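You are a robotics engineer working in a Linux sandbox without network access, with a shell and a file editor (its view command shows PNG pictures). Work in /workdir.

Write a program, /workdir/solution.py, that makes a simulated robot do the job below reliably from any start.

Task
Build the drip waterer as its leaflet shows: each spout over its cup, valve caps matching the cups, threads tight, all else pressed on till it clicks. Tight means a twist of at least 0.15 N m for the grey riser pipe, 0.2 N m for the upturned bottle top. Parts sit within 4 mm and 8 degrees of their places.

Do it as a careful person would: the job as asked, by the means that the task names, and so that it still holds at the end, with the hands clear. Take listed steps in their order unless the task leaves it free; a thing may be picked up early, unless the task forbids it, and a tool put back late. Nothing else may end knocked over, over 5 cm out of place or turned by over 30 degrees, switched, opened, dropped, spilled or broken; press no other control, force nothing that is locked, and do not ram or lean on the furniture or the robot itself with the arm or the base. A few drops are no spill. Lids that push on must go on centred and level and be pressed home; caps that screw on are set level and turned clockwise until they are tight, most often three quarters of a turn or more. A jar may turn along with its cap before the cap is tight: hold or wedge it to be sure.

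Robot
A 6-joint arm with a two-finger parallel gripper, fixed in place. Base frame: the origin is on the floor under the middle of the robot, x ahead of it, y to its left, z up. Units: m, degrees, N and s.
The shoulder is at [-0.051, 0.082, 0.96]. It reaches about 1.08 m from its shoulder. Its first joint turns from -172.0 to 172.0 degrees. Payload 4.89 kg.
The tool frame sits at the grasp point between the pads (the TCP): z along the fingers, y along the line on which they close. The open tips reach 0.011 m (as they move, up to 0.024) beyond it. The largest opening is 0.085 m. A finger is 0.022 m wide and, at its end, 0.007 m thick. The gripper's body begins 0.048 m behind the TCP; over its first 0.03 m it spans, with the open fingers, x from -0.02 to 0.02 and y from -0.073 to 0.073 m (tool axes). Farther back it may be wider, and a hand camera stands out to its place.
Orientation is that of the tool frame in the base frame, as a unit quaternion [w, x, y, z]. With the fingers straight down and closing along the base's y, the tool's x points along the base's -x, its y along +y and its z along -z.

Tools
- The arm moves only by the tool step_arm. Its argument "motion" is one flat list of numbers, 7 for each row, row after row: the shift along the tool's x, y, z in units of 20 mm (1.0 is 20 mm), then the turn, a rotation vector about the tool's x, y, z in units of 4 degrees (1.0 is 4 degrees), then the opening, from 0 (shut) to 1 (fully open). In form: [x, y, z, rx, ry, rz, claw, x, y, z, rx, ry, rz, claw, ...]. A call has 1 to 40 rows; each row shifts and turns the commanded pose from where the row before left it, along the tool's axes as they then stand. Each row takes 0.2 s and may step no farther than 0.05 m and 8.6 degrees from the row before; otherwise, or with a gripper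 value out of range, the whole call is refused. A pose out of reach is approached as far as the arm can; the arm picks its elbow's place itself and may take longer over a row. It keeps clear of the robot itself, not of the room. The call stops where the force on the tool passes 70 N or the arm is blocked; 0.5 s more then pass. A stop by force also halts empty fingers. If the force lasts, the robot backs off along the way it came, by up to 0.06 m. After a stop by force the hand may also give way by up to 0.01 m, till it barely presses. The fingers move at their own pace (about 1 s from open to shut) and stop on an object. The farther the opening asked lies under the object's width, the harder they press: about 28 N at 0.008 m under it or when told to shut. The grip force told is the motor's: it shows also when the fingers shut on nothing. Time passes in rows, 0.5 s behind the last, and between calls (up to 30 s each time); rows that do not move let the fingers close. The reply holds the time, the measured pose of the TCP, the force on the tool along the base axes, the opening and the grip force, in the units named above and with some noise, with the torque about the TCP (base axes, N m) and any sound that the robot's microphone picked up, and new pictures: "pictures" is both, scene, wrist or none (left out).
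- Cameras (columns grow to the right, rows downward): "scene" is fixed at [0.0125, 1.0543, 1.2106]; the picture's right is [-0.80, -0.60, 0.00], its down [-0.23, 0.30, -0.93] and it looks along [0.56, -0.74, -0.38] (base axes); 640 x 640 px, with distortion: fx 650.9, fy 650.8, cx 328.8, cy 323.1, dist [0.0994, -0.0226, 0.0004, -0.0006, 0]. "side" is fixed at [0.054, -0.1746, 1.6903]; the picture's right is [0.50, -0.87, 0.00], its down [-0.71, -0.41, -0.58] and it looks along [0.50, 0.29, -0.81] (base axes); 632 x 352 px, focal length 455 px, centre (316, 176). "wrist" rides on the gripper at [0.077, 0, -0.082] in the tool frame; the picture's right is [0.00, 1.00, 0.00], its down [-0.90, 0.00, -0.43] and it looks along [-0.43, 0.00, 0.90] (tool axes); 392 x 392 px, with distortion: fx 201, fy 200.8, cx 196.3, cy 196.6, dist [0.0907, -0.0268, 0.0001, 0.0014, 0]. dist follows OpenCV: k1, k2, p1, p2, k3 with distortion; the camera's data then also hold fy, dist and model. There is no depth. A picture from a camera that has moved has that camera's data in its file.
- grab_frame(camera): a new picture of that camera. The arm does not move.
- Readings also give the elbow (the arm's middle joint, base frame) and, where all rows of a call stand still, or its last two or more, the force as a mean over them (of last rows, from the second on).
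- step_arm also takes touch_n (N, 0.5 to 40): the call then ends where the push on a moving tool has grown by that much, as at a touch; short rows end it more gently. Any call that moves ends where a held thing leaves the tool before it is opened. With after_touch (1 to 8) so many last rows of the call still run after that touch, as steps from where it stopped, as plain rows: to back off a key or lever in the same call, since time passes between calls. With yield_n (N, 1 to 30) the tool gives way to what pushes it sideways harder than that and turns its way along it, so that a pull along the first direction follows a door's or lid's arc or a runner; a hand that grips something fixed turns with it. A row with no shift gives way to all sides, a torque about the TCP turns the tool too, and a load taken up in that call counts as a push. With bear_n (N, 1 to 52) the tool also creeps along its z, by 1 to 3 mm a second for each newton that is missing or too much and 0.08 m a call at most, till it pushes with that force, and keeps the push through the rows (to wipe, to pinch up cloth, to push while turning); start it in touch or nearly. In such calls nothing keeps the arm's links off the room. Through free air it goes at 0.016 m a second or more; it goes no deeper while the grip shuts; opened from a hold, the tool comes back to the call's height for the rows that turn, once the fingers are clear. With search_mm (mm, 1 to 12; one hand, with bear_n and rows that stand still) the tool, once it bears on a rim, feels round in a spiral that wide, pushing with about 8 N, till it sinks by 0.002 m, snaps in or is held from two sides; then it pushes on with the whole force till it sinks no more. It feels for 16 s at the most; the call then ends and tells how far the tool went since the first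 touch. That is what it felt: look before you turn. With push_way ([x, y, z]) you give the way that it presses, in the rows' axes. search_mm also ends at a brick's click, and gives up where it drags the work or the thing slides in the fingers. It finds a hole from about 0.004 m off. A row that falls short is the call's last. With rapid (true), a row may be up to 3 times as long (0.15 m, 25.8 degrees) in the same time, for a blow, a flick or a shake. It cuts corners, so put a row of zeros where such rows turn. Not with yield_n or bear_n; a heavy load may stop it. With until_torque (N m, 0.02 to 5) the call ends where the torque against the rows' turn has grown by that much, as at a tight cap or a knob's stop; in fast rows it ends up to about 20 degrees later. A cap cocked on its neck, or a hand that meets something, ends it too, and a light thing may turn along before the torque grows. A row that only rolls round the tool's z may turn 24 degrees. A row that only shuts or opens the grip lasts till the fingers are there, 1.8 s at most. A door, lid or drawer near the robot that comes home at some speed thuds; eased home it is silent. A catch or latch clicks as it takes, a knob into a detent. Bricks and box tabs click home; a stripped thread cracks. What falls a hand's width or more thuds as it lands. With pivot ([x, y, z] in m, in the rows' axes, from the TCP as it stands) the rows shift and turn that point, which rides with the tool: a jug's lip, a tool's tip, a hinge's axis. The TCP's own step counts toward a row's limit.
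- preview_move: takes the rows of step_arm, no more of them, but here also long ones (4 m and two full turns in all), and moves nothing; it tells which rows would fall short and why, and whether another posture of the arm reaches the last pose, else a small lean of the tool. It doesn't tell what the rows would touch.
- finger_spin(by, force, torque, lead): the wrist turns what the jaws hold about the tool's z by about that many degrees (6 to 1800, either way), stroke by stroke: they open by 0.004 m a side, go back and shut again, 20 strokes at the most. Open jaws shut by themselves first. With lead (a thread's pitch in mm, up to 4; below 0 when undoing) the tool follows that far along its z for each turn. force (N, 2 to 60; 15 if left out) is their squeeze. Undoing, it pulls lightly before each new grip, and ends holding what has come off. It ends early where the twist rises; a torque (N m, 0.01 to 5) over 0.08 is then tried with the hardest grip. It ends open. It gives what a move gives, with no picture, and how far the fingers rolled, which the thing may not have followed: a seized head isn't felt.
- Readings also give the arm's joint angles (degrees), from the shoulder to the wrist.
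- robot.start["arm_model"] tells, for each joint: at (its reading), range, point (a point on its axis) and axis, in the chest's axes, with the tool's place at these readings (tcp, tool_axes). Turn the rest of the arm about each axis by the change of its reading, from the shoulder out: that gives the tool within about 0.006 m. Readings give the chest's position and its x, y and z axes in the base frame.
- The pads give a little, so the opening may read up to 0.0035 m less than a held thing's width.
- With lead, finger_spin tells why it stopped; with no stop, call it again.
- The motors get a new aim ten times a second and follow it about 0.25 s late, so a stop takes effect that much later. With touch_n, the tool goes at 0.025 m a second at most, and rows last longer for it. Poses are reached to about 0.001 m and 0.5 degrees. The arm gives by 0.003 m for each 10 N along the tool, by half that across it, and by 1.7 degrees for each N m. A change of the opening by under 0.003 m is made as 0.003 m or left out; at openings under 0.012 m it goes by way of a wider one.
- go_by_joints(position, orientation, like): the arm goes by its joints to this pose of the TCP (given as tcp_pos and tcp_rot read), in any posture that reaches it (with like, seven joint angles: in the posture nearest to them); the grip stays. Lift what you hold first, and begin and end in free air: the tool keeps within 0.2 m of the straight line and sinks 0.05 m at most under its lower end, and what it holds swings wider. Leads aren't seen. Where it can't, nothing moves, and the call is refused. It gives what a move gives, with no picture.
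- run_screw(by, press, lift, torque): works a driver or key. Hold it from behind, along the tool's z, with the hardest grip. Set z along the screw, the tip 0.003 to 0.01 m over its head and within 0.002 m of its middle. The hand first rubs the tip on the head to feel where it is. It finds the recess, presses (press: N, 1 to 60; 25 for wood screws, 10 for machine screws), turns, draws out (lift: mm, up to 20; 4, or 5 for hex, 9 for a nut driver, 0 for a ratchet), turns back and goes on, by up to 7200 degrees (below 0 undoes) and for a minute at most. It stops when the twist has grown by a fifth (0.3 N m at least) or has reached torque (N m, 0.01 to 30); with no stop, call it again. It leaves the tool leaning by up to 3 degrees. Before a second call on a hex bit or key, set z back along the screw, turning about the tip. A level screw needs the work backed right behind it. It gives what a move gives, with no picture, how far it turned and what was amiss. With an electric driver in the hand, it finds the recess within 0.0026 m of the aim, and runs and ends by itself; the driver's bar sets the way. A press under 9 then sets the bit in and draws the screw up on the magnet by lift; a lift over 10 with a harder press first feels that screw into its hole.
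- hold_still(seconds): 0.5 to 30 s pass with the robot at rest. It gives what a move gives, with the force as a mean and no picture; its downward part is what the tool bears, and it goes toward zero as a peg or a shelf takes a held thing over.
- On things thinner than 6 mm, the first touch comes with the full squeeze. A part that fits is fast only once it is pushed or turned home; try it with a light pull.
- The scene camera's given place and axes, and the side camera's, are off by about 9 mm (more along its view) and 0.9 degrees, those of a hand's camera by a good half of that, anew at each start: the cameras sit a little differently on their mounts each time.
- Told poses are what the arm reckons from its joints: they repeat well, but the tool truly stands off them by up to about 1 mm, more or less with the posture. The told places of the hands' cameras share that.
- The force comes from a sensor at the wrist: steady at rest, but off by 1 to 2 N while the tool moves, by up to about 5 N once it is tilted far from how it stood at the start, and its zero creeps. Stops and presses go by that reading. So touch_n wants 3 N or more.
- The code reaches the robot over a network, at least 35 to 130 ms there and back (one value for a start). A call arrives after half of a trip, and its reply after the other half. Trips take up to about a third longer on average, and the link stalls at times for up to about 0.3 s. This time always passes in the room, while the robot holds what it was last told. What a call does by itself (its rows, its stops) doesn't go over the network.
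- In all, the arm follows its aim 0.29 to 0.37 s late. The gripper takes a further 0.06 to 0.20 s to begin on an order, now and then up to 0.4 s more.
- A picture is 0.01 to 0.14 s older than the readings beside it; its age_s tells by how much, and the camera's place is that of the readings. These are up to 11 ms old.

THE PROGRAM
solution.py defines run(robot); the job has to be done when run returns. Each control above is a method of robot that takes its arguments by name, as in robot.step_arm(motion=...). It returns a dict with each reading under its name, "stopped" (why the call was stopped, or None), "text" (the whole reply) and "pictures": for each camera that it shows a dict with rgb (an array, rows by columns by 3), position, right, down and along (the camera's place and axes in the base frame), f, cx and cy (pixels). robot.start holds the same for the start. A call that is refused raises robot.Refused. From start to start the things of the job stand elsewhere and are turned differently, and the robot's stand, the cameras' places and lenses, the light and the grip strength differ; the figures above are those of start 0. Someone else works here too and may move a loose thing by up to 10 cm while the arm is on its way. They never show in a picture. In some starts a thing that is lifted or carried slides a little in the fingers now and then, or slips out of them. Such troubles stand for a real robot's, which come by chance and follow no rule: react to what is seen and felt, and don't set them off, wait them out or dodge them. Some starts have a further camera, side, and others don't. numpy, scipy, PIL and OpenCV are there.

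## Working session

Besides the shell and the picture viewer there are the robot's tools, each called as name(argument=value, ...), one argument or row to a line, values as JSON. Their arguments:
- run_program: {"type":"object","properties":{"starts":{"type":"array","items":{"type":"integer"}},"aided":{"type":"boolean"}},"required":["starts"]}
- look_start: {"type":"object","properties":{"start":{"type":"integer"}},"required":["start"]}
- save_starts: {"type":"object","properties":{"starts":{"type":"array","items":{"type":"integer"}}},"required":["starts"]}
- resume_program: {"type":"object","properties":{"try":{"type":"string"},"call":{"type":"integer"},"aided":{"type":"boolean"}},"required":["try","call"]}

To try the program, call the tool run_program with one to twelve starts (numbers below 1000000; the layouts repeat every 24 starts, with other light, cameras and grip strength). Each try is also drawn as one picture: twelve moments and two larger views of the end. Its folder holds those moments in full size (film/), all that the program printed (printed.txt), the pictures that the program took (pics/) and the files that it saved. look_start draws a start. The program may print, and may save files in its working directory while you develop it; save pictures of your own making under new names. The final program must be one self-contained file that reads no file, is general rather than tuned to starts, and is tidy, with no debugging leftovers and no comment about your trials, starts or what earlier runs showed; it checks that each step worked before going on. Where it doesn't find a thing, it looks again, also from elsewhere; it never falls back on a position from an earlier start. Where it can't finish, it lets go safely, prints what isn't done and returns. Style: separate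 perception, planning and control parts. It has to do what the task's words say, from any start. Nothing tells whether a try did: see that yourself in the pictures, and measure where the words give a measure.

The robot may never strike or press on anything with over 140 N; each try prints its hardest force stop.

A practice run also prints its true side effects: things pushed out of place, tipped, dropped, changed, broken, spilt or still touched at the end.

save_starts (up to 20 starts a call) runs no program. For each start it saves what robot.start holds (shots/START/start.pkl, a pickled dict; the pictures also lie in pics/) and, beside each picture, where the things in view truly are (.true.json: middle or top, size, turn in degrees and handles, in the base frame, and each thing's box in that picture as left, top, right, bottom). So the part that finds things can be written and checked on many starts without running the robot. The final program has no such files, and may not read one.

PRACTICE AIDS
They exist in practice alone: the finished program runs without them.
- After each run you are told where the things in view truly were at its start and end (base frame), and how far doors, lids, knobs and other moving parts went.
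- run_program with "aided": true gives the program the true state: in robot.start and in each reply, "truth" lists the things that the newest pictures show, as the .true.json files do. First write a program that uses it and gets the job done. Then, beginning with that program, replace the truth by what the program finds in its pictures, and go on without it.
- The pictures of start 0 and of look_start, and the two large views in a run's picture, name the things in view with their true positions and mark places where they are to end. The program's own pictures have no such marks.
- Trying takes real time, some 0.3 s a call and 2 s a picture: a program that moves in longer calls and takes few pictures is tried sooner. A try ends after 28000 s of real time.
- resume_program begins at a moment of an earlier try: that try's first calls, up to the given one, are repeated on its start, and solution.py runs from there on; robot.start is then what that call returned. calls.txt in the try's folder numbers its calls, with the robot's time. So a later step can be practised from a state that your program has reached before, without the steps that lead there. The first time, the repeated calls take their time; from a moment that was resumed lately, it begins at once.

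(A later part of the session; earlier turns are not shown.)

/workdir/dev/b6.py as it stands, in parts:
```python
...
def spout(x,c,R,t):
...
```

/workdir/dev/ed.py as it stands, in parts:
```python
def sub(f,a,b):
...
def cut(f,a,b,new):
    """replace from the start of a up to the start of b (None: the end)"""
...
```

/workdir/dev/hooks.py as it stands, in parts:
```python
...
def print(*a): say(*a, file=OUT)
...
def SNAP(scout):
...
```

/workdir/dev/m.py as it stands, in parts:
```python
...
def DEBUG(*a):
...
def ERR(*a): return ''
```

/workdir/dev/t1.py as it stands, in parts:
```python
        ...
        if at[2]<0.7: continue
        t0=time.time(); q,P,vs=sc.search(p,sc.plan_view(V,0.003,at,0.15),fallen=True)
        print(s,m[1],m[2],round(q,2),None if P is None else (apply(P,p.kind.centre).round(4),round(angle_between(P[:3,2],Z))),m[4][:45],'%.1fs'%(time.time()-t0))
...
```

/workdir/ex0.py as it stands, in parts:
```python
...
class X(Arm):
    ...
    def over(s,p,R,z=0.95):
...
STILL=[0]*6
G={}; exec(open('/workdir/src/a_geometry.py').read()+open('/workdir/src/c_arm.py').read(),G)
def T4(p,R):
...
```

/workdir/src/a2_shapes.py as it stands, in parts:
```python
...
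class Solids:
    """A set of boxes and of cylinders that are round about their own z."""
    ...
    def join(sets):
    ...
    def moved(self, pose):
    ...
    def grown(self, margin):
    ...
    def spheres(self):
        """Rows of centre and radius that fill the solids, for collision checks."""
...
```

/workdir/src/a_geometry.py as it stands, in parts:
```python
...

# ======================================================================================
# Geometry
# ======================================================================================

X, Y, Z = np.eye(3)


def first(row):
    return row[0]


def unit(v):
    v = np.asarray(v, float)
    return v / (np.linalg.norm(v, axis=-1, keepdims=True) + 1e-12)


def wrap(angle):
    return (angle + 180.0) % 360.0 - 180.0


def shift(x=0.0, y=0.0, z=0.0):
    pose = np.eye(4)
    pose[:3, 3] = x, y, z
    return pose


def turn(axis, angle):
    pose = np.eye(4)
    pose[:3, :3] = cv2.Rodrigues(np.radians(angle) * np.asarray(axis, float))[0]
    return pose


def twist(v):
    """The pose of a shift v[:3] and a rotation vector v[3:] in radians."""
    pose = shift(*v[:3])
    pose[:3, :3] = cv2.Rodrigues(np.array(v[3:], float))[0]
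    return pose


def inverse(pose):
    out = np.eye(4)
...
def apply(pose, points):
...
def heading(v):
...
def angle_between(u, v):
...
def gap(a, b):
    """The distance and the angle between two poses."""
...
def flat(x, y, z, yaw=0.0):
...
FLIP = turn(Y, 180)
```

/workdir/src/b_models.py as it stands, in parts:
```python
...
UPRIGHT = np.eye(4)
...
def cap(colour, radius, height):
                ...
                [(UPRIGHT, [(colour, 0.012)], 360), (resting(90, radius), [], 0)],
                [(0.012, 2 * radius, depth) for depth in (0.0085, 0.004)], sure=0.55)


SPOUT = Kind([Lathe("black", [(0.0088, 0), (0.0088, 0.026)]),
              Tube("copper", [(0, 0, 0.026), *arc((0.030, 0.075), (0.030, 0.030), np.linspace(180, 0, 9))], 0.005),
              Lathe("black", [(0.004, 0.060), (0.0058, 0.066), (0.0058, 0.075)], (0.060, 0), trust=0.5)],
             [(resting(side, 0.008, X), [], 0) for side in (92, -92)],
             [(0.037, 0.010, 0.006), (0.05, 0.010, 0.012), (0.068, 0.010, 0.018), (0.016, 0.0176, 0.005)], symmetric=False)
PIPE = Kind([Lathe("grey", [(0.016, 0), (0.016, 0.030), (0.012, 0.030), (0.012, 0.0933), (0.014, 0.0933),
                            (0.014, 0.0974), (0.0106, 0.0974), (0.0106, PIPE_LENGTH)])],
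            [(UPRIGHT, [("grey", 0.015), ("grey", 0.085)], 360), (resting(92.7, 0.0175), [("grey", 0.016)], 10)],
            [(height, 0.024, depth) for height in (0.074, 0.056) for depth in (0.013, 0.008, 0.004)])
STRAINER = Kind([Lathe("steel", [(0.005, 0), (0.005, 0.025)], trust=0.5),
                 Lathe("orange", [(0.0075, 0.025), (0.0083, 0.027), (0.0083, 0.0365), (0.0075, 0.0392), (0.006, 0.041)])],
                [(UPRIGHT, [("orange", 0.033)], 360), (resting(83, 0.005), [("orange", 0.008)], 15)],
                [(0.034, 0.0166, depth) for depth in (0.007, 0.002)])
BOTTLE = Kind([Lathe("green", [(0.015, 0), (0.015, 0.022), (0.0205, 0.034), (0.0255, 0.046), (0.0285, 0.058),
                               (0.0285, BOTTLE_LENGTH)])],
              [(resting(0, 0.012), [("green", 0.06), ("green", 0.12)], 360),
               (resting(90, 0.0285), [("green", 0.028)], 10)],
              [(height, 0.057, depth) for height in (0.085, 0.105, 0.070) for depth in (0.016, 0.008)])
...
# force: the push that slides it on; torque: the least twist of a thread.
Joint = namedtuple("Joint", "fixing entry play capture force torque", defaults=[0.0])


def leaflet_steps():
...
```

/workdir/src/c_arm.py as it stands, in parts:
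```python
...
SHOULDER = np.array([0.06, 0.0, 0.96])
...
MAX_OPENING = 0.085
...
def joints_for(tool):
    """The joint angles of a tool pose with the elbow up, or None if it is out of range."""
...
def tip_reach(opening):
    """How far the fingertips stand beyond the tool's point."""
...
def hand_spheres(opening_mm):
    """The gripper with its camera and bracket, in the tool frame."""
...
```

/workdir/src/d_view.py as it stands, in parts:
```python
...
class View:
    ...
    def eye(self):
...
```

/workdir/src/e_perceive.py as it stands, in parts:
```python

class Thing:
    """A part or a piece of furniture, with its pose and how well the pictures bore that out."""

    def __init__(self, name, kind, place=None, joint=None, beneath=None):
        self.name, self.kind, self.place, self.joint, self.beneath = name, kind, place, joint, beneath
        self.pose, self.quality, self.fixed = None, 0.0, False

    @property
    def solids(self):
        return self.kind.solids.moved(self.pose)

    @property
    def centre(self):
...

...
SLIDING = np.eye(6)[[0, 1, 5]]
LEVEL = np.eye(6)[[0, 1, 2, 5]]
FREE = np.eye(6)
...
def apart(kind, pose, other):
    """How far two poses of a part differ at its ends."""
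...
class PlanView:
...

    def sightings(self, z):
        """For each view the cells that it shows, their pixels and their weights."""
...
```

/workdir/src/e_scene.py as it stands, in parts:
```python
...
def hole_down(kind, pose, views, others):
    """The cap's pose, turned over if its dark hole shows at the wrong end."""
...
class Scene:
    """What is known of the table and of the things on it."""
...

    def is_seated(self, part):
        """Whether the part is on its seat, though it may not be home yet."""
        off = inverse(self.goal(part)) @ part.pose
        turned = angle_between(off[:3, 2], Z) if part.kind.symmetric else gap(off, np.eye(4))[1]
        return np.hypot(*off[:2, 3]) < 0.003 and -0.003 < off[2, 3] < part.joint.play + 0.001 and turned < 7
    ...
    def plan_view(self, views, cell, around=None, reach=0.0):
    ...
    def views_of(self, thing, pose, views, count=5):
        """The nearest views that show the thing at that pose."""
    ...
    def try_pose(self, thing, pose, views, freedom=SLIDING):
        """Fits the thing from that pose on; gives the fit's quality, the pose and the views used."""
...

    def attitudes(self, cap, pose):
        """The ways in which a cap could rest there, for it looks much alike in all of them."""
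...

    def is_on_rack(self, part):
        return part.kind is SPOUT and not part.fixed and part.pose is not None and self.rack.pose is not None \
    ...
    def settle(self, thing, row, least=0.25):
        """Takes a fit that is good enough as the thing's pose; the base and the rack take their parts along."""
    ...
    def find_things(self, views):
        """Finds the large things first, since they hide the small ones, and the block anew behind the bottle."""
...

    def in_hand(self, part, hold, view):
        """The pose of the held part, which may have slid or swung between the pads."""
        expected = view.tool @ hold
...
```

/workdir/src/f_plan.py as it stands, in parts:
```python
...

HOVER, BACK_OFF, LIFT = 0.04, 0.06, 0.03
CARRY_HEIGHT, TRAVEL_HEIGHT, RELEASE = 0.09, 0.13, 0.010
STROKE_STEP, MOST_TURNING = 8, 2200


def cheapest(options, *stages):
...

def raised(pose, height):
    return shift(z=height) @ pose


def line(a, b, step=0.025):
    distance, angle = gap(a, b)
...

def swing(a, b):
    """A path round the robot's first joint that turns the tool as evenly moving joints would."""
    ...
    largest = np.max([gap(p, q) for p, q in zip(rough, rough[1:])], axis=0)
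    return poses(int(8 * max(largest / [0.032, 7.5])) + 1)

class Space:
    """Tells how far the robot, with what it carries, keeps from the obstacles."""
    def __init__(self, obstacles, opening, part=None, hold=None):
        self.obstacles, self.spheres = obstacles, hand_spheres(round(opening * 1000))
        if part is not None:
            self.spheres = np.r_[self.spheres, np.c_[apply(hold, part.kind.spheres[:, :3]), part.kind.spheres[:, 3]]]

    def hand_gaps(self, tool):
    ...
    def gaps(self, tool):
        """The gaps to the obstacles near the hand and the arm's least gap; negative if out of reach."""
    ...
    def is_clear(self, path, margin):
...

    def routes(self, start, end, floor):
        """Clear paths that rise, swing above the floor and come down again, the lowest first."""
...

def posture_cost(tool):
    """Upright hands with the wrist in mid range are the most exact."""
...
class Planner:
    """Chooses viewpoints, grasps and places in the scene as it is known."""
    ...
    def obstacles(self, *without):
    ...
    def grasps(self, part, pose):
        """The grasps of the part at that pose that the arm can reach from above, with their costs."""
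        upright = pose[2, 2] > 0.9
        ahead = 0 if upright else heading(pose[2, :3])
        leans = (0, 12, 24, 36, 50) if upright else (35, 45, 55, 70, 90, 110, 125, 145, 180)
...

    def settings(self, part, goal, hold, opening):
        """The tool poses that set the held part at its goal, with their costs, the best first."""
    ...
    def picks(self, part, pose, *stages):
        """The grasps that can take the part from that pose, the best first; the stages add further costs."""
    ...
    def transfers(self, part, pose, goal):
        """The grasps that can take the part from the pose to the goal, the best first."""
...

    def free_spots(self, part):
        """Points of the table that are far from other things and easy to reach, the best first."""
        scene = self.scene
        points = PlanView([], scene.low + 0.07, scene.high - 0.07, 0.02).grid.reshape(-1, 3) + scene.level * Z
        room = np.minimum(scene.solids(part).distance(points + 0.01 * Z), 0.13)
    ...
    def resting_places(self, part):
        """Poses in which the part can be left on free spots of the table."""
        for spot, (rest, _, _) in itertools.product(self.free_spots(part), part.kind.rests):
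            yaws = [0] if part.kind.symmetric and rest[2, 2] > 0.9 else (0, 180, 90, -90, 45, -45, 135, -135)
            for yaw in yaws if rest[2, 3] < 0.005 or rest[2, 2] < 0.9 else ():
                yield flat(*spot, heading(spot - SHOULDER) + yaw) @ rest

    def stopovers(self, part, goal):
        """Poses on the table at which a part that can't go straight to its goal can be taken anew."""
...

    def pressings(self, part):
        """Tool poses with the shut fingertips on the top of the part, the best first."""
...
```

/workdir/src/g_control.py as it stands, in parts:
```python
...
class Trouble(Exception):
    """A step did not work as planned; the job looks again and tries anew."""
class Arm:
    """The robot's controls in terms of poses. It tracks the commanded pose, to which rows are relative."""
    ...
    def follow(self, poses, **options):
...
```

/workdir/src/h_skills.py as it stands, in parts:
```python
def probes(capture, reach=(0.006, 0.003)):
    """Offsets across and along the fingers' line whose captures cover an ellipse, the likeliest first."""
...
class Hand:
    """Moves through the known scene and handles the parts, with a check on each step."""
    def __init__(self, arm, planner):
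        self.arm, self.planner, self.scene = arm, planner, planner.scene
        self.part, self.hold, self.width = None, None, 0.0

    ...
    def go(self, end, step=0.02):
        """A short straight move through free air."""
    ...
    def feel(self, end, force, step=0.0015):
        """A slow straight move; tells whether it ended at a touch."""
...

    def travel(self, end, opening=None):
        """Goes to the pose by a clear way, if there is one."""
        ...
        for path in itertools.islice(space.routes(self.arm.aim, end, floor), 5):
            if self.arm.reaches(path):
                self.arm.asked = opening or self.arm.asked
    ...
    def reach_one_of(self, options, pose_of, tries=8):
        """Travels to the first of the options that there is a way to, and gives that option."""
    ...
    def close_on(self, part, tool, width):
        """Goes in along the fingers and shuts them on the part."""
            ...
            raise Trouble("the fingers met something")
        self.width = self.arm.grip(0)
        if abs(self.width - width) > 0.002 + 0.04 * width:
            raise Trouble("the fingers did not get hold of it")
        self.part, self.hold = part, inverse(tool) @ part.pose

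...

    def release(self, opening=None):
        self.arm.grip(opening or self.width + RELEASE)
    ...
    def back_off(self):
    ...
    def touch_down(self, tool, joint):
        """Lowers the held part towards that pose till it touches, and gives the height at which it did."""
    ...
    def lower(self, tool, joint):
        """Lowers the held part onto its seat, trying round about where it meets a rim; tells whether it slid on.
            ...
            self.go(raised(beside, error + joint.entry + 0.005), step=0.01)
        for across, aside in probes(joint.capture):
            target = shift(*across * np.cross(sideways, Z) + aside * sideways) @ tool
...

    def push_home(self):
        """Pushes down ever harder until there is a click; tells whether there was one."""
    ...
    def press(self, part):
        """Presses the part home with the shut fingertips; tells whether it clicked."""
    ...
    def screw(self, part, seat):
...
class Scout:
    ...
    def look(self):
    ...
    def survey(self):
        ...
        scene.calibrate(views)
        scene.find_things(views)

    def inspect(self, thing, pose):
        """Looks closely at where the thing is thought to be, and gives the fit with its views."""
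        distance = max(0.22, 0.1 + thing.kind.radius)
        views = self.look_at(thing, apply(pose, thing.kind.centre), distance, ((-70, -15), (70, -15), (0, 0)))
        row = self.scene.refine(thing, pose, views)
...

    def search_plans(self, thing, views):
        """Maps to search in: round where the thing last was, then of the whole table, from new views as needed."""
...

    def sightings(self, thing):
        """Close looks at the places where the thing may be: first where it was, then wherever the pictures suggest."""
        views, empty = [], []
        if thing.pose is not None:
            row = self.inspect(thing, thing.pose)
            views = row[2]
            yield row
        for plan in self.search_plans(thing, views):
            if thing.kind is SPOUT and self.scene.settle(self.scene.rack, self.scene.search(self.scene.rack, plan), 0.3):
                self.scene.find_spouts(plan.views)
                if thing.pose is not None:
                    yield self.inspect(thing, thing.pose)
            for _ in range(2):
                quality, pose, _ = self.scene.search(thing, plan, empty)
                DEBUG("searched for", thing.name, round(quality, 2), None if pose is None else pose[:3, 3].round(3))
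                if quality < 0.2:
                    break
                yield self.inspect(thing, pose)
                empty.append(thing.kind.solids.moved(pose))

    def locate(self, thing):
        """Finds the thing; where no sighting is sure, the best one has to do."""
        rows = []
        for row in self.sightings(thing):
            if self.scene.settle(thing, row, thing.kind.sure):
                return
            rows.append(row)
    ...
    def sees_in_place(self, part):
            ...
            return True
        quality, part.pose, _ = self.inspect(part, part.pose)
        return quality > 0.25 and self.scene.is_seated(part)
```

View /workdir/v/a.png

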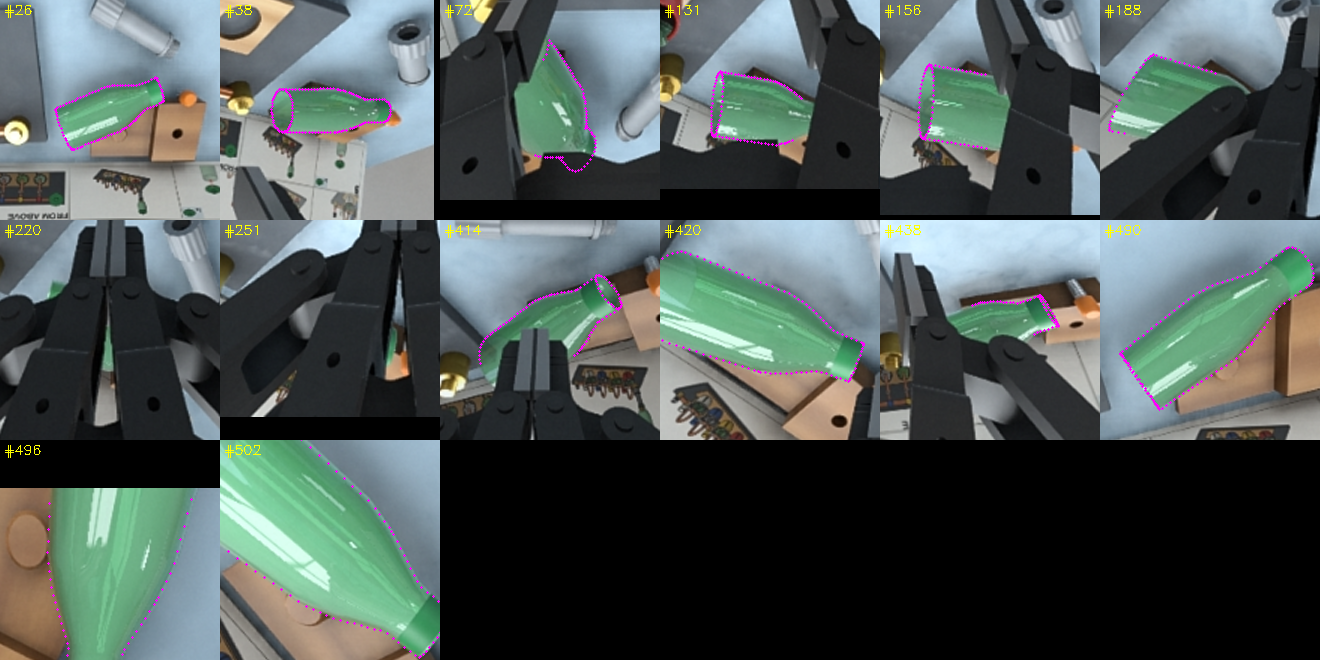

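```bash
cd /workdir && cp -r src /tmp/src_bak1 && python - <<'E'
exec(open('dev/ed.py').read())
# geometry
sub('src/f_plan.py','''def raised(pose, height):
    return shift(z=height) @ pose


''','')
sub('src/a_geometry.py','''def turn(axis, angle):''','''def raised(pose, height):
    return shift(z=height) @ pose


def turn(axis, angle):''')
# models
sub('src/b_models.py','''                [(0.012, 2 * radius, depth) for depth in (0.0085, 0.004)], sure=0.55)''',
'''                [(0.012, 2 * radius, 0.0085), *((level, 2 * radius, 0.004) for level in (0.012, 0.0145, 0.0065))],
                sure=0.55)''')
sub('src/b_models.py','''defaults=[0.0])
''','''defaults=[0.0])
ON_TABLE = Joint("rest", 0.006, 0.02, 0.002, 4)
''')
# things
cut('src/e_perceive.py','class Thing:','    @property\n    def solids','''class Thing:
    """A part or a piece of furniture, with its pose and how well the pictures bore that out.

    upset: it may have fallen over. clicked: it was heard to click home. fixed: it is in its place for good.
    """

    def __init__(self, name, kind, place=None, joint=None, beneath=None):
        self.name, self.kind, self.place, self.joint, self.beneath = name, kind, place, joint, beneath
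        self.pose, self.quality = None, 0.0
        self.upset = self.clicked = self.fixed = False

''')
cut('src/e_scene.py','    def attitudes(','    def is_on_rack','''    def rests_near(self, part, pose):
        """The poses near that one in which the part would rest, each with the freedom that is left to it.

        An upset cap gets all of its attitudes, for it looks much alike in them.
        """
        kind, centre = part.kind, apply(pose, part.kind.centre)
        for rest, _, _ in kind.rests if kind is not SPOUT else [(UPRIGHT, [], 0), kind.rests[0]]:
            up = pose[:3, :3] @ apply(turn(Z, heading(pose[2, :3]) - heading(rest[2, :3])), rest[2, :3])
            options = [turn(unit(np.cross(up, Z)), angle_between(up, Z)) @ pose] * (angle_between(up, Z) < 20)
            if part.name.endswith("cap"):
                options = [turn(Z, yaw) @ rest for yaw in range(0, 180, 30 if rest[2, 3] else 180)]
            for option in options:
                option = shift(*centre - apply(option, kind.centre)) @ option
                drop = option[2, 3] - self.level - rest[2, 3]
                yield (raised(option, -drop), SLIDING) if abs(drop) < 0.004 else (option, LEVEL)

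    def refine(self, thing, pose, views, upset=False):
        """Like try_pose, for a part that may also lie propped up on something, or anyhow if it is upset."""
        kind = thing.kind
        if thing.joint is None or not (upset or kind in (BOTTLE, PIPE, STRAINER)):
            return self.try_pose(thing, pose, views)
        free = self.try_pose(thing, pose, views, FREE)
        starts = [start for near in [pose, free[1]][:1 + (apart(kind, pose, free[1]) > 0.003)]
                  for start in self.rests_near(thing, near)]
        row = max((self.try_pose(thing, start, views, freedom) for start, freedom in starts), key=first,
                  default=(0.0, pose, views))
        free = max(free, self.try_pose(thing, row[1], views, FREE), key=first)
        lowest = (apply(free[1], kind.spheres[:, :3])[:, 2] - kind.spheres[:, 3]).min()
        margin = 0.1 if 8 < angle_between(free[1][:3, 2], Z) < 45 else 0.04
        clearly = free[0] > row[0] + margin and (not starts or apart(kind, row[1], free[1]) > 0.003)
        if clearly and lowest > self.level - (0.003 if kind.symmetric else 0.008):
            row = free
        if thing.name.endswith("cap"):
            return row[0], hole_down(kind, row[1], views, self.solids(thing)), views
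        return row

    def search(self, thing, plan, empty=(), tries=6, upset=False):
        """The best fit among the places where the colours suit the thing, but for those known to be empty."""
        taken, upset = Solids.join([self.solids(thing), *empty]), upset and thing.joint is not None
        best = 0.0, None, []
        for method in (plan.candidates, plan.tumbled)[:1 + upset]:
            found = method(thing.kind, self.level, taken, tries)
            for score, pose in found[:tries]:
                if best[0] > thing.kind.sure + 0.1 and score < 0.75 * found[0][0]:
                    break
                best = max(best, self.refine(thing, pose, self.views_of(thing, pose, plan.views), upset), key=first)
        return best

    def is_perched(self, part):
        """Whether it is a round part that lies on another thing, from where it could roll away."""
        return (part.kind in (BOTTLE, PIPE) and part.pose is not None and abs(part.pose[2, 2]) < 0.5
                and part.centre[2] > self.level + part.kind.rests[1][0][2, 3] + 0.005)

''')
cut('src/e_scene.py','\n    def in_hand',None,'')
# planner
cut('src/f_plan.py','HOVER, BACK_OFF','STROKE_STEP','''HOVER, BACK_OFF, LIFT, RELEASE = 0.04, 0.06, 0.03, 0.010
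CARRY_HEIGHT, TRAVEL_HEIGHT = 0.018, 0.13
''')
sub('src/f_plan.py','''def swing(a, b):''','''def swing(a, b, step=0.032):''')
sub('src/f_plan.py','''largest / [0.032, 7.5]''','''largest / [step, 230 * step]''')
sub('src/f_plan.py','''        self.obstacles, self.spheres = obstacles, hand_spheres(round(opening * 1000))
        if part is not None:
''','''        self.obstacles, self.spheres, self.loaded = obstacles, hand_spheres(round(opening * 1000)), part is not None
        if self.loaded:
''')
cut('src/f_plan.py','    def routes(','def posture_cost','''    def margin(self, tool):
        """The gap that a way from or to that pose has to keep."""
        return min(0.012, self.gaps(tool).min() - 0.002)

    def bottom(self, tool):
        return (apply(tool, self.spheres[:, :3])[:, 2] - self.spheres[:, 3]).min()

    def bridge(self, start, across, end):
        """The path from start to end by way of the poses across, or None if it is not clear."""
        up, down, margins = line(start, across[0]), line(across[-1], end), (self.margin(start), self.margin(end))
        legs = (across, max(min(margins), 0.004)), (up, margins[0]), (down, margins[1])
        return [*up, *across, across[-1], *down] if all(self.is_clear(*leg) for leg in legs) else None

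    def sagged(self, start, across, end, floor):
        """The poses across, let down as near to the floor and the obstacles as a gentle slope allows."""
        drops = []
        for tool in across:
            drop, most = 0.0, self.bottom(tool) - floor
            while drop < most and (room := self.hand_gaps(raised(tool, -drop)).min(initial=1) - CARRY_HEIGHT) > 0.002:
                drop += room
            drops.append(min(drop, most))
        for i, pose in ((0, start), (-1, end)):
            drops[i] = min(drops[i], across[i][2, 3] - pose[2, 3])
        index = np.arange(len(across))
        drops = (drops + 0.014 * np.maximum(np.abs(index - index[:, None]) - 1, 0)).min(axis=1)
        return [raised(tool, -drop) for tool, drop in zip(across, drops)]

    def routes(self, start, end, floor):
        """Clear paths that rise, swing above the floor and come down again, the lowest first. A load keeps low."""
        if gap(start, end)[0] < 0.05 and self.is_clear(swing(start, end), min(self.margin(start), self.margin(end))):
            yield swing(start, end)
        detours = itertools.product((0, 0.03, 0.06, 0.1, 0.15, 0.21, 0.27, 0.33), (0, 0.06, 0.14, 0.25))
        for rise, pull in sorted(detours, key=lambda detour: detour[0] + detour[1] * (1 + self.loaded)):
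            vias = []
            for pose in (start, end):
                out = (pose[:3, 3] - SHOULDER) * [1, 1, 0]
                inward = -unit(out) * np.clip(np.linalg.norm(out) - 0.5, -pull / 2, pull)
                vias.append(shift(*inward + max(floor + rise - self.bottom(pose), 0) * Z) @ pose)
            across = swing(*vias, 0.016 if self.loaded else 0.032)
            if across and (path := self.bridge(start, across := [vias[0], *across], end)):
                yield self.loaded and self.bridge(start, self.sagged(start, across, end, floor), end) or path


class Grasp:
    """A way to hold a part: the tool's pose in the part's frame, and the openings of the fingers.

    bite: the most by which the pads reach past the part's axis, which keeps them off the table where it lies.
    """

    def __init__(self, height, width, depth, play, bearing, lean, bite=np.inf):
        self.key, self.bearing, self.lean = (height, depth, play, lean, bite), bearing, lean
        self.width, self.opening = width, min(width + 2 * play, MAX_OPENING)
        corner = depth * abs(np.sin(np.radians(lean))) + 0.011 * abs(np.cos(np.radians(lean)))
        self.tool = (flat(0, 0, height, bearing) @ shift(np.sign(lean) * max(corner - bite, 0)) @ FLIP @ turn(Y, lean)
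                     @ shift(z=depth - tip_reach(width)))

    def fits(self, kind):
        """Whether nothing but the pads comes near the part itself."""
        return all(Space(kind.solids, opening).hand_gaps(self.tool).min() > 0.0014
                   for opening in (self.width + 0.008, self.opening))


def is_handy(part, pose):
    """Whether the part, taken at that pose, is held exactly enough to go straight to its place."""
    return pose[2, 2] > 0.98 or part.kind in (PIPE, BOTTLE, STRAINER)


''')
cut('src/f_plan.py','        upright = pose[2, 2] > 0.9\n','    def settings','''        sides, bites = range(0, 360, 15), [np.inf]
        leans = (0, 12, 24, 36, 50) if pose[2, 2] > 0 else (180, 145, 130)
        if abs(pose[2, 2]) < 0.9:
            sides = heading(pose[2, :3]) + np.array([0, -8, 8, -16, 16, -24, 24])
            leans = (20, 35, 45, 55, 70, 90, 110, 125, 145, 160)
            bites += [0.007, 0.0045] * (part.kind.grips[0][1] < 0.023)
        for (rank, grip), (scant, bite), side, lean, sign, play in itertools.product(
                enumerate(part.kind.grips), enumerate(bites), sides, leans, (1, -1), (0.008, 0.004)):
            grasp = Grasp(*grip, play, side + 90 * (1 - sign), sign * lean, bite)
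            tool = pose @ grasp.tool
            if tool[2, 2] < -0.5 and (lean or sign > 0) and joints_for(tool) is not None:
                yield 0.2 * rank + 0.4 * scant + 0.8 * (play < 0.008) + posture_cost(tool) + 3 * abs(tool[2, 1]), grasp

''')
cut('src/f_plan.py','    def free_spots','        scene = self.scene\n        points','''    def transfer_cost(self, part, pose, goal):
        return next(self.transfers(part, pose, goal), [np.inf])[0]

    def free_spots(self, part):
        """Points of the table that are far from other things and easy to reach, the best first."""
''')
cut('src/f_plan.py','    def stopovers','    def pressings','''    def stopovers(self, part):
        """Poses, with their joints, at which a part that can't go straight to its goal can be taken anew.

        A spout can only stand on its stem, though turned any way. Failing all else, the part is laid down elsewhere.
        """
        goal = self.scene.goal(part)
        places = [(goal @ turn(Z, yaw), part.joint._replace(force=4)) for yaw in YAWS if part.kind is SPOUT]
        places += [(pose, ON_TABLE) for pose in self.resting_places(part)]
        handy = [place for place in places if is_handy(part, place[0])][:16]
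        others = [place for place in places if not is_handy(part, place[0])][:16]
        for index, (pose, joint) in enumerate(handy + others) if next(self.picks(part, part.pose), None) else ():
            if self.transfer_cost(part, part.pose, pose) < np.inf:
                if index >= len(handy) or self.transfer_cost(part, pose, goal) < np.inf:
                    yield pose, joint

    def spout_rank(self, spout, goal):
        """How early a loose spout should go: first one on the base, then the easy ones, last those fallen or lost."""
        if spout.pose is None:
            return 40
        if self.scene.base.solids.distance([spout.centre * [1, 1, 0] + self.scene.level * Z])[0] < 0.01:
            return np.linalg.norm(spout.pose[:3, 3] - goal[:3, 3]) - 1
        return min(self.transfer_cost(spout, spout.pose, goal), 20) if is_handy(spout, spout.pose) else 30

''')
sub('src/f_plan.py','''            yaws = [0] if part.kind.symmetric and rest[2, 2] > 0.9 else (0, 180, 90, -90, 45, -45, 135, -135)
''','''            yaws = [0] if part.kind.symmetric and rest[2, 2] > 0.9 else YAWS
''')
sub('src/f_plan.py','''STROKE_STEP, MOST_TURNING = 8, 2200
''','''STROKE_STEP, MOST_TURNING = 8, 2200
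YAWS = (0, 180, 90, -90, 45, -45, 135, -135)
''')
# skills
cut('src/h_skills.py','        self.part, self.hold, self.width = None','    def go(','''        self.part, self.hold, self.origin, self.width = None, None, None, 0.0

    def move(self, poses, **options):
        """Follows the poses and tells whether it got to their end. A lost part is reckoned to be straight below."""
        finished = self.arm.follow(poses, **options)
        part = self.part
        if part is not None:
            part.pose = self.arm.pose @ self.hold
            if self.arm.opening < 0.5 * self.width or "left the tool" in str(self.arm.reading["stopped"]):
                part.pose = shift(*(part.centre - apply(self.origin, part.kind.centre))[:2]) @ self.origin
                self.part = None
                raise Trouble("it slipped out of the fingers")
        return finished

''')
cut('src/h_skills.py','    def travel(','            if self.arm.reaches','''    def space(self, opening):
        return Space(self.planner.obstacles(self.part), opening, self.part, self.hold)

    def travel(self, end, opening=None):
        """Goes to the pose by a clear way, if there is one."""
        low = self.part is not None and all(thing.pose is not None for thing in self.scene.things)
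        floor = self.scene.level + (CARRY_HEIGHT if low else TRAVEL_HEIGHT)
        for path in itertools.islice(self.space(opening or self.arm.opening).routes(self.arm.aim, end, floor), 5):
''')
cut('src/h_skills.py','        self.part, self.hold = part, inverse','    def release','''        self.part, self.hold, self.origin = part, inverse(tool) @ part.pose, part.pose

    def lift(self):
        """Raises the held part till it is well clear of what it stood on or in."""
        space, poses = self.space(self.width), [raised(self.arm.aim, share * LIFT) for share in (0.5, 0.67, 0.83, 1)]
        self.go(next((pose for pose in poses if space.hand_gaps(pose).min(initial=1) > 0.012), poses[-1]), step=0.01)

''')
cut('src/h_skills.py','        for across, aside in probes','    def push_home','''        touches = []
        for across, aside in probes(joint.capture):
            target = shift(*across * np.cross(sideways, Z) + aside * sideways) @ tool
            touches.append((self.touch_down(target, joint), target))
            if touches[-1][0] < joint.play:
                return True
            self.go(raised(target, joint.entry + 0.005), step=0.01)
            (deepest, hole), (rim, _) = min(touches, key=first), max(touches, key=first)
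            if rim - deepest > 0.7 * joint.entry:
                return self.touch_down(hole, joint) < deepest + 0.002
        return False

''')
cut('src/h_skills.py','    def inspect(','    def search_plans','''    def inspect(self, thing, pose, upset=False):
        """Looks closely at where the thing is thought to be, and gives the best fit thereabouts with its views."""
        centre, distance = apply(pose, thing.kind.centre), max(0.22, 0.1 + thing.kind.radius)
        views = self.look_at(thing, centre, distance, ((-70, -15), (70, -15), (0, 0)))
        row = self.scene.refine(thing, pose, views, upset)
        DEBUG("confirm", thing.name, round(row[0], 2), "moved", (row[1][:3, 3] - pose[:3, 3]).round(4), ERR(thing, row[1]))
        return row

''')
cut('src/h_skills.py','    def sightings(','    def locate(','''    def sightings(self, thing):
        """Close looks at the places where the thing may be: first where it was, then wherever the pictures suggest."""
        scene, views, empty = self.scene, [], []
        if thing.pose is not None:
            row = self.inspect(thing, thing.pose, thing.upset)
            views = row[2]
            yield row
        if scene.is_on_rack(thing):
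            before = thing.pose
            with contextlib.suppress(Trouble):
                self.locate(scene.rack)
            if apart(SPOUT, before, thing.pose) > 0.002:
                yield self.inspect(thing, thing.pose, thing.upset)
        for plan in self.search_plans(thing, views):
            for _ in range(2):
                quality, pose, _ = scene.search(thing, plan, empty, upset=True)
                DEBUG("searched for", thing.name, round(quality, 2), None if pose is None else pose[:3, 2:].T.round(3).tolist())
                if quality < 0.2:
                    break
                row = self.inspect(thing, pose, upset=True)
                yield row
                nearby = scene.plan_view(row[2], plan.cell, apply(pose, thing.kind.centre), thing.kind.radius + 0.04)
                yield scene.search(thing, nearby, upset=True)
                empty.append(thing.kind.solids.moved(pose).grown(0.01))

''')
sub('src/h_skills.py','''        quality, part.pose, _ = self.inspect(part, part.pose)
        return quality > 0.25 and self.scene.is_seated(part)
''','''        return self.confirms(part, self.inspect(part, part.pose))

    def confirms(self, part, row):
        return row[0] > 0.25 and self.scene.is_seated(part, row[1])

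    def review(self):
        """Looks the waterer over, and unmarks the parts that show to be out of their places."""
        scene, base = self.scene, self.scene.base
        views = self.look_at(base, base.centre + 0.05 * Z, 0.32, ((-90, -15), (0, -15), (90, -15)))
        scene.settle(base, scene.refine(base, base.pose, views))
        for part in scene.parts:
            near = scene.views_of(part, part.pose, views) if part.fixed else []
            if near and not self.confirms(part, scene.try_pose(part, part.pose, near)):
                DEBUG("doubt", part.name, round(scene.try_pose(part, part.pose, near)[0], 2))
                part.fixed = self.confirms(part, self.inspect(part, part.pose))
''')
sub('src/e_scene.py','''    def is_seated(self, part):
        """Whether the part is on its seat, though it may not be home yet."""
        off = inverse(self.goal(part)) @ part.pose
''','''    def is_seated(self, part, pose):
        """Whether the part at that pose is on its seat, though it may not be home yet."""
        off = inverse(self.goal(part)) @ pose
''')
sub('src/h_skills.py','''        scene.find_things(views)
''','''        scene.find_things(views)
        for thing in scene.things:
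            if thing.quality < thing.kind.sure:
                with contextlib.suppress(Trouble):
                    self.locate(thing)
''')
open('src/i_job.py','w').write('''

# ======================================================================================
# The job
# ======================================================================================

ROUNDS, ATTEMPTS = 2, 5


class Job:
    """Puts the parts on the base, one by one in the leaflet's order."""

    def __init__(self, robot):
        self.scene, self.arm = Scene(), Arm(robot)
        self.planner = Planner(self.scene)
        self.hand = Hand(self.arm, self.planner)
        self.scout = Scout(self.hand)
        self.doubted = np.eye(4)

    def take(self, part, goal):
        """Picks the part up with a grasp that suits the goal. A last glance may call that off, once for each place."""
        _, grasp = self.hand.reach_one_of(
            self.planner.transfers(part, part.pose, goal),
            lambda option: [part.pose @ option[1].tool @ shift(z=-BACK_OFF), option[1].opening])
        DEBUG("grasp", grasp.key, grasp.bearing)
        pose = self.scout.still_there(part, self.scout.look())
        if pose is not None:
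            part.pose = pose
        elif apart(part.kind, part.pose, self.doubted) > 0.003:
            self.doubted = part.pose
            raise Trouble("it is no longer where it was")
        self.hand.close_on(part, part.pose @ grasp.tool, grasp.width)
        SNAP(self.scout)
        part.clicked = False
        self.hand.lift()

    def set_down(self, part, goal, joint):
        """Brings the held part to a pose on the table, or on the base wherever that now is, and lowers it there."""
        hand, base = self.hand, self.scene.base
        place, hover, looked = inverse(base.pose) @ goal, joint.entry + 0.014, False
        for _ in range(3):
            _, tool = hand.reach_one_of(self.planner.settings(part, goal, hand.hold, hand.width + RELEASE),
                                        lambda option: [raised(option[1], hover)])
            if joint is not ON_TABLE:
                seen = self.scout.still_there(base, self.scout.look())
                if seen is None and not looked:
                    self.scout.locate(base)
                    goal, looked = base.pose @ place, True
                    continue
                tool = tool if seen is None else seen @ inverse(base.pose) @ tool
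            if hand.lower(tool, joint):
                return
            hand.go(raised(tool, hover), step=0.01)
        raise Trouble("it does not slide onto its seat")

    def restand(self, part):
        """Moves the part to where it can be taken anew for its goal."""
        pose, joint = next(self.planner.stopovers(part), (None, None))
        if pose is None:
            raise Trouble("there is no way to take it")
        DEBUG("stopover", part.name, pose[:3, 2:].T.round(3).tolist())
        self.take(part, pose)
        self.set_down(part, pose, joint)
        self.hand.release()
        self.hand.back_off()
        self.scout.locate(part)

    def fetch(self, part):
        """Gets the part into the hand, after laying down what could roll away beside it."""
        for other in self.scene.parts:
            if other is not part and self.scene.is_perched(other) and other.solids.distance([part.centre])[0] < 0.06:
                self.scout.locate(other)
                if next(self.planner.stopovers(other), None):
                    self.restand(other)
        for _ in range(4):
            goal = self.scene.goal(part)
            if is_handy(part, part.pose) and self.planner.transfer_cost(part, part.pose, goal) < np.inf:
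                return self.take(part, goal)
            self.restand(part)
        raise Trouble("it can't be stood up")

    def choose_spout(self, part):
        """The spouts are all alike, so this one trades places with the loose one that should go next."""
        loose = [other for other in self.scene.parts if other.kind is SPOUT and not other.fixed and not other.clicked]
        if part in loose:
            best = min(loose, key=lambda other: self.planner.spout_rank(other, self.scene.goal(part)))
            (part.pose, part.upset), (best.pose, best.upset) = (best.pose, best.upset), (part.pose, part.upset)

    def install(self, part):
        hand, fixing = self.hand, part.joint.fixing
        self.choose_spout(part)
        self.scout.locate(part)
        if not self.scene.is_seated(part, part.pose) or fixing == "push" and not part.clicked:
            self.fetch(part)
            self.arm.sounds.clear()
            self.set_down(part, self.scene.goal(part), part.joint)
            part.clicked = hand.push_home() if fixing == "push" else self.arm.clicked
            hand.release()
            hand.back_off()
        if fixing == "press" and not part.clicked:
            part.clicked = hand.press(part)
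        if fixing in ("press", "push") and not part.clicked:
            raise Trouble("it does not click")
        if fixing == "screw":
            hand.screw(part, self.scene.goal(part))
        part.pose = self.scene.goal(part)
        if not self.scout.sees_in_place(part):
            raise Trouble("it is not to be seen in its place")
        part.fixed = True

    def put_aside(self, part):
        """Lowers the held part onto a free spot of the table, or else onto whatever is beneath it."""
        hand = self.hand
        with contextlib.suppress(Trouble):
            hand.lift()
            for pose in self.planner.resting_places(part):
                if next(self.planner.settings(part, pose, hand.hold, hand.width + RELEASE), None):
                    return self.set_down(part, pose, ON_TABLE)
        if hand.part is not None:
            hand.feel(raised(self.arm.aim, self.scene.level - part.centre[2]), ON_TABLE.force, step=0.004)

    def recover(self):
        """Frees the hand and draws it back."""
        with contextlib.suppress(Trouble):
            if self.hand.part is not None:
                self.put_aside(self.hand.part)
        with contextlib.suppress(Trouble):
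            if self.arm.asked == 0 and self.arm.opening > 0.002:
                self.hand.release(self.arm.opening + RELEASE)
            self.hand.back_off()

    def attempt(self, name, step, part=None):
        """Tries a step till it works, a few times at most; tells whether it did."""
        for _ in range(ATTEMPTS):
            try:
                DEBUG("=====", name)
                step()
                return True
            except Trouble as trouble:
                print(f"{name}: {trouble}")
                if part is not None:
                    part.upset = True
                self.recover()
        return False

    def run(self):
        parts = self.scene.parts
        if self.attempt("survey", self.scout.survey):
            for _ in range(ROUNDS):
                for part in parts:
                    if not part.fixed and all(other.fixed for other in parts if other.name == part.beneath):
                        self.attempt(part.name, functools.partial(self.install, part), part)
                self.attempt("review", self.scout.review)
                if all(part.fixed for part in parts):
                    return print("The waterer is built.")
        print("Not done: " + ", ".join(part.name for part in parts if not part.fixed))


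def run(robot):
    Job(robot).run()
''')
sub('src/h_skills.py','''        self.arm.grip(0)
        _, tool = self.reach_one_of(self.planner.pressings''','''        self.arm.grip(0)
        self.arm.sounds.clear()
        _, tool = self.reach_one_of(self.planner.pressings''')
sub('dev/t1.py','fallen=True','upset=True')
E
python dev/build.py && for k in cap cup spout lid strainer; do python dev/t1.py $k; done | cut -c1-150
```

```text
2146 lines
29 102 red valve cap 0.81 (array([0.5385, 0.3496, 0.7302]), 0) ([0.538, 0.349, 0.73], 0, 179.0) [] 3.4s
29 202 yellow valve cap 0.79 (array([0.4944, 0.4765, 0.7297]), 0) ([0.493, 0.476, 0.73], 0, -159.0) [] 3.4s
29 271 blue valve cap 0.75 (array([0.5296, 0.4174, 0.7306]), 0) ([0.528, 0.417, 0.73], 0, 46.0) [] 3.2s
29 309 drain cap 0.67 (array([0.5407, 0.2123, 0.73  ]), 0) ([0.54, 0.212, 0.73], 0, -61.0) [] 4.9s
32 102 red valve cap 0.77 (array([0.902 , 0.2247, 0.7304]), 0) ([0.901, 0.226, 0.73], 0, 46.0) [] 3.3s
32 185 yellow valve cap 0.78 (array([0.5284, 0.1192, 0.731 ]), 90) ([0.528, 0.12, 0.731], 86, -6.0) [] 3.5s
32 263 blue valve cap 0.78 (array([0.5   , 0.3887, 0.7304]), 0) ([0.5, 0.389, 0.73], 0, 135.0) [] 3.3s
32 301 drain cap 0.72 (array([0.589 , 0.4392, 0.7299]), 0) ([0.589, 0.44, 0.73], 0, 95.0) [] 4.1s
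32 370 white valve cap 0.73 (array([0.5758, 0.2501, 0.7304]), 0) ([0.575, 0.251, 0.73], 0, 98.0) [] 3.3s
35 249 blue valve cap 0.75 (array([0.7533, 0.169 , 0.7305]), 0) ([0.754, 0.169, 0.73], 0, 162.0) [] 2.4s
35 287 drain cap 0.69 (array([0.7904, 0.077 , 0.7297]), 0) ([0.791, 0.076, 0.73], 0, 75.0) [] 3.5s
35 356 white valve cap 0.7 (array([0.4553, 0.0299, 0.7297]), 0) ([0.456, 0.029, 0.73], 0, -67.0) [] 3.4s
38 179 yellow valve cap 0.73 (array([0.8276, 0.1509, 0.7304]), 0) ([0.828, 0.151, 0.73], 0, 84.0) [] 4.0s
38 350 white valve cap 0.8 (array([0.569 , 0.2582, 0.731 ]), 90) ([0.569, 0.258, 0.731], 90, 128.0) [] 3.6s
29 70 red cup 0.62 (array([0.4765, 0.0346, 0.7398]), 90) ([0.475, 0.035, 0.742], 90, 103.0) [] 3.6s
29 171 yellow cup 0.69 (array([0.4686, 0.5525, 0.742 ]), 90) ([0.468, 0.552, 0.742], 90, -148.0) [] 4.4s
29 347 blue cup 0.61 (array([0.4114, 0.429 , 0.7417]), 90) ([0.41, 0.429, 0.742], 90, 83.0) ['thud'] 3.2s
29 456 white cup 0.64 (array([0.4677, 0.2971, 0.7568]), 4) ([0.467, 0.297, 0.757], 0, 62.0) [] 3.5s
32 70 red cup 0.66 (array([0.4505, 0.2045, 0.7407]), 90) ([0.45, 0.205, 0.742], 90, 124.0) [] 3.4s
32 338 blue cup 0.67 (array([ 0.4989, -0.0606,  0.7583]), 0) ([0.499, -0.061, 0.757], 0, -93.0) [] 3.1s
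32 471 white cup 0.72 (array([0.541 , 0.599 , 0.7427]), 90) ([0.541, 0.599, 0.742], 90, 101.0) [] 5.2s
35 69 red cup 0.71 (array([ 0.4268, -0.1491,  0.743 ]), 90) ([0.427, -0.15, 0.744], 90, -139.0) [] 4.2s
35 148 yellow cup 0.7 (array([0.3754, 0.2421, 0.7408]), 90) ([0.376, 0.242, 0.742], 90, 136.0) [] 3.5s
35 324 blue cup 0.64 (array([0.4517, 0.0955, 0.7575]), 0) ([0.453, 0.095, 0.757], 0, -90.0) [] 3.4s
35 458 white cup 0.7 (array([0.455 , 0.3742, 0.7423]), 90) ([0.456, 0.374, 0.742], 90, -116.0) [] 4.5s
38 70 red cup 0.61 (array([0.5609, 0.207 , 0.7423]), 90) ([0.561, 0.207, 0.745], 90, 97.0) [] 4.9s
38 309 blue cup 0.68 (array([ 0.5705, -0.0202,  0.7416]), 90) ([0.571, -0.021, 0.742], 90, 155.0) [] 3.7s
38 452 white cup 0.35 (array([0.5033, 0.3747, 0.7549]), 65) ([0.493, 0.358, 0.75], 90, -175.0) [] 4.5s
29 140 red cup's spout 0.61 (array([ 0.9089, -0.1244,  0.7435]), 106) ([0.822, -0.114, 0.787], 1, 176.0) ['thud'] 1.8s
29 240 blue cup's spout 0.67 (array([ 0.8079, -0.0721,  0.7395]), 92) ([0.822, -0.114, 0.787], 1, 176.0) [] 1.8s
32 140 red cup's spout 0.34 (array([ 0.8025, -0.0083,  0.8215]), 92) ([0.944, -0.111, 0.787], 1, 170.0) [] 1.2s
32 232 blue cup's spout 0.6 (array([ 0.7825, -0.0549,  0.7401]), 94) ([0.88, -0.104, 0.787], 2, 177.0) [] 1.6s
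35 116 red cup's spout 0.64 (array([ 0.6762, -0.1077,  0.7393]), 92) ([0.634, -0.123, 0.787], 1, 178.0) [] 1.3s
35 218 blue cup's spout 0.67 (array([ 0.6008, -0.0958,  0.7415]), 86) ([0.514, -0.119, 0.787], 1, 178.0) [] 1.9s
38 116 red cup's spout 0.65 (array([ 0.8379, -0.0602,  0.7403]), 92) ([0.819, -0.107, 0.787], 1, -162.0) [] 1.2s
38 216 blue cup's spout 0.58 (array([ 0.8452, -0.0563,  0.7278]), 92) ([0.705, -0.144, 0.787], 1, -162.0) [] 1.6s
29 425 lid 0.79 (array([0.5504, 0.7134, 0.735 ]), 0) None [] 1.6s
32 439 lid 0.8 (array([0.556 , 0.7185, 0.7356]), 0) None [] 1.5s
35 426 lid 0.78 (array([0.4891, 0.5858, 0.7347]), 0) None ['thud'] 1.7s
38 420 lid 0.8 (array([0.5398, 0.5861, 0.7353]), 0) None ['thud'] 1.5s
29 393 strainer 0.67 (array([0.6366, 0.6362, 0.7275]), 83) ([0.635, 0.636, 0.728], 83, 111.0) [] 2.9s
32 408 strainer 0.6 (array([0.5728, 0.4544, 0.7287]), 83) ([0.573, 0.455, 0.728], 83, -54.0) [] 3.0s
35 394 strainer 0.73 (array([0.3529, 0.4845, 0.7277]), 83) ([0.354, 0.485, 0.728], 83, -121.0) [] 2.5s
38 388 strainer 0.69 (array([0.5528, 0.5315, 0.7284]), 83) ([0.553, 0.531, 0.728], 83, 57.0) [] 3.0s
```

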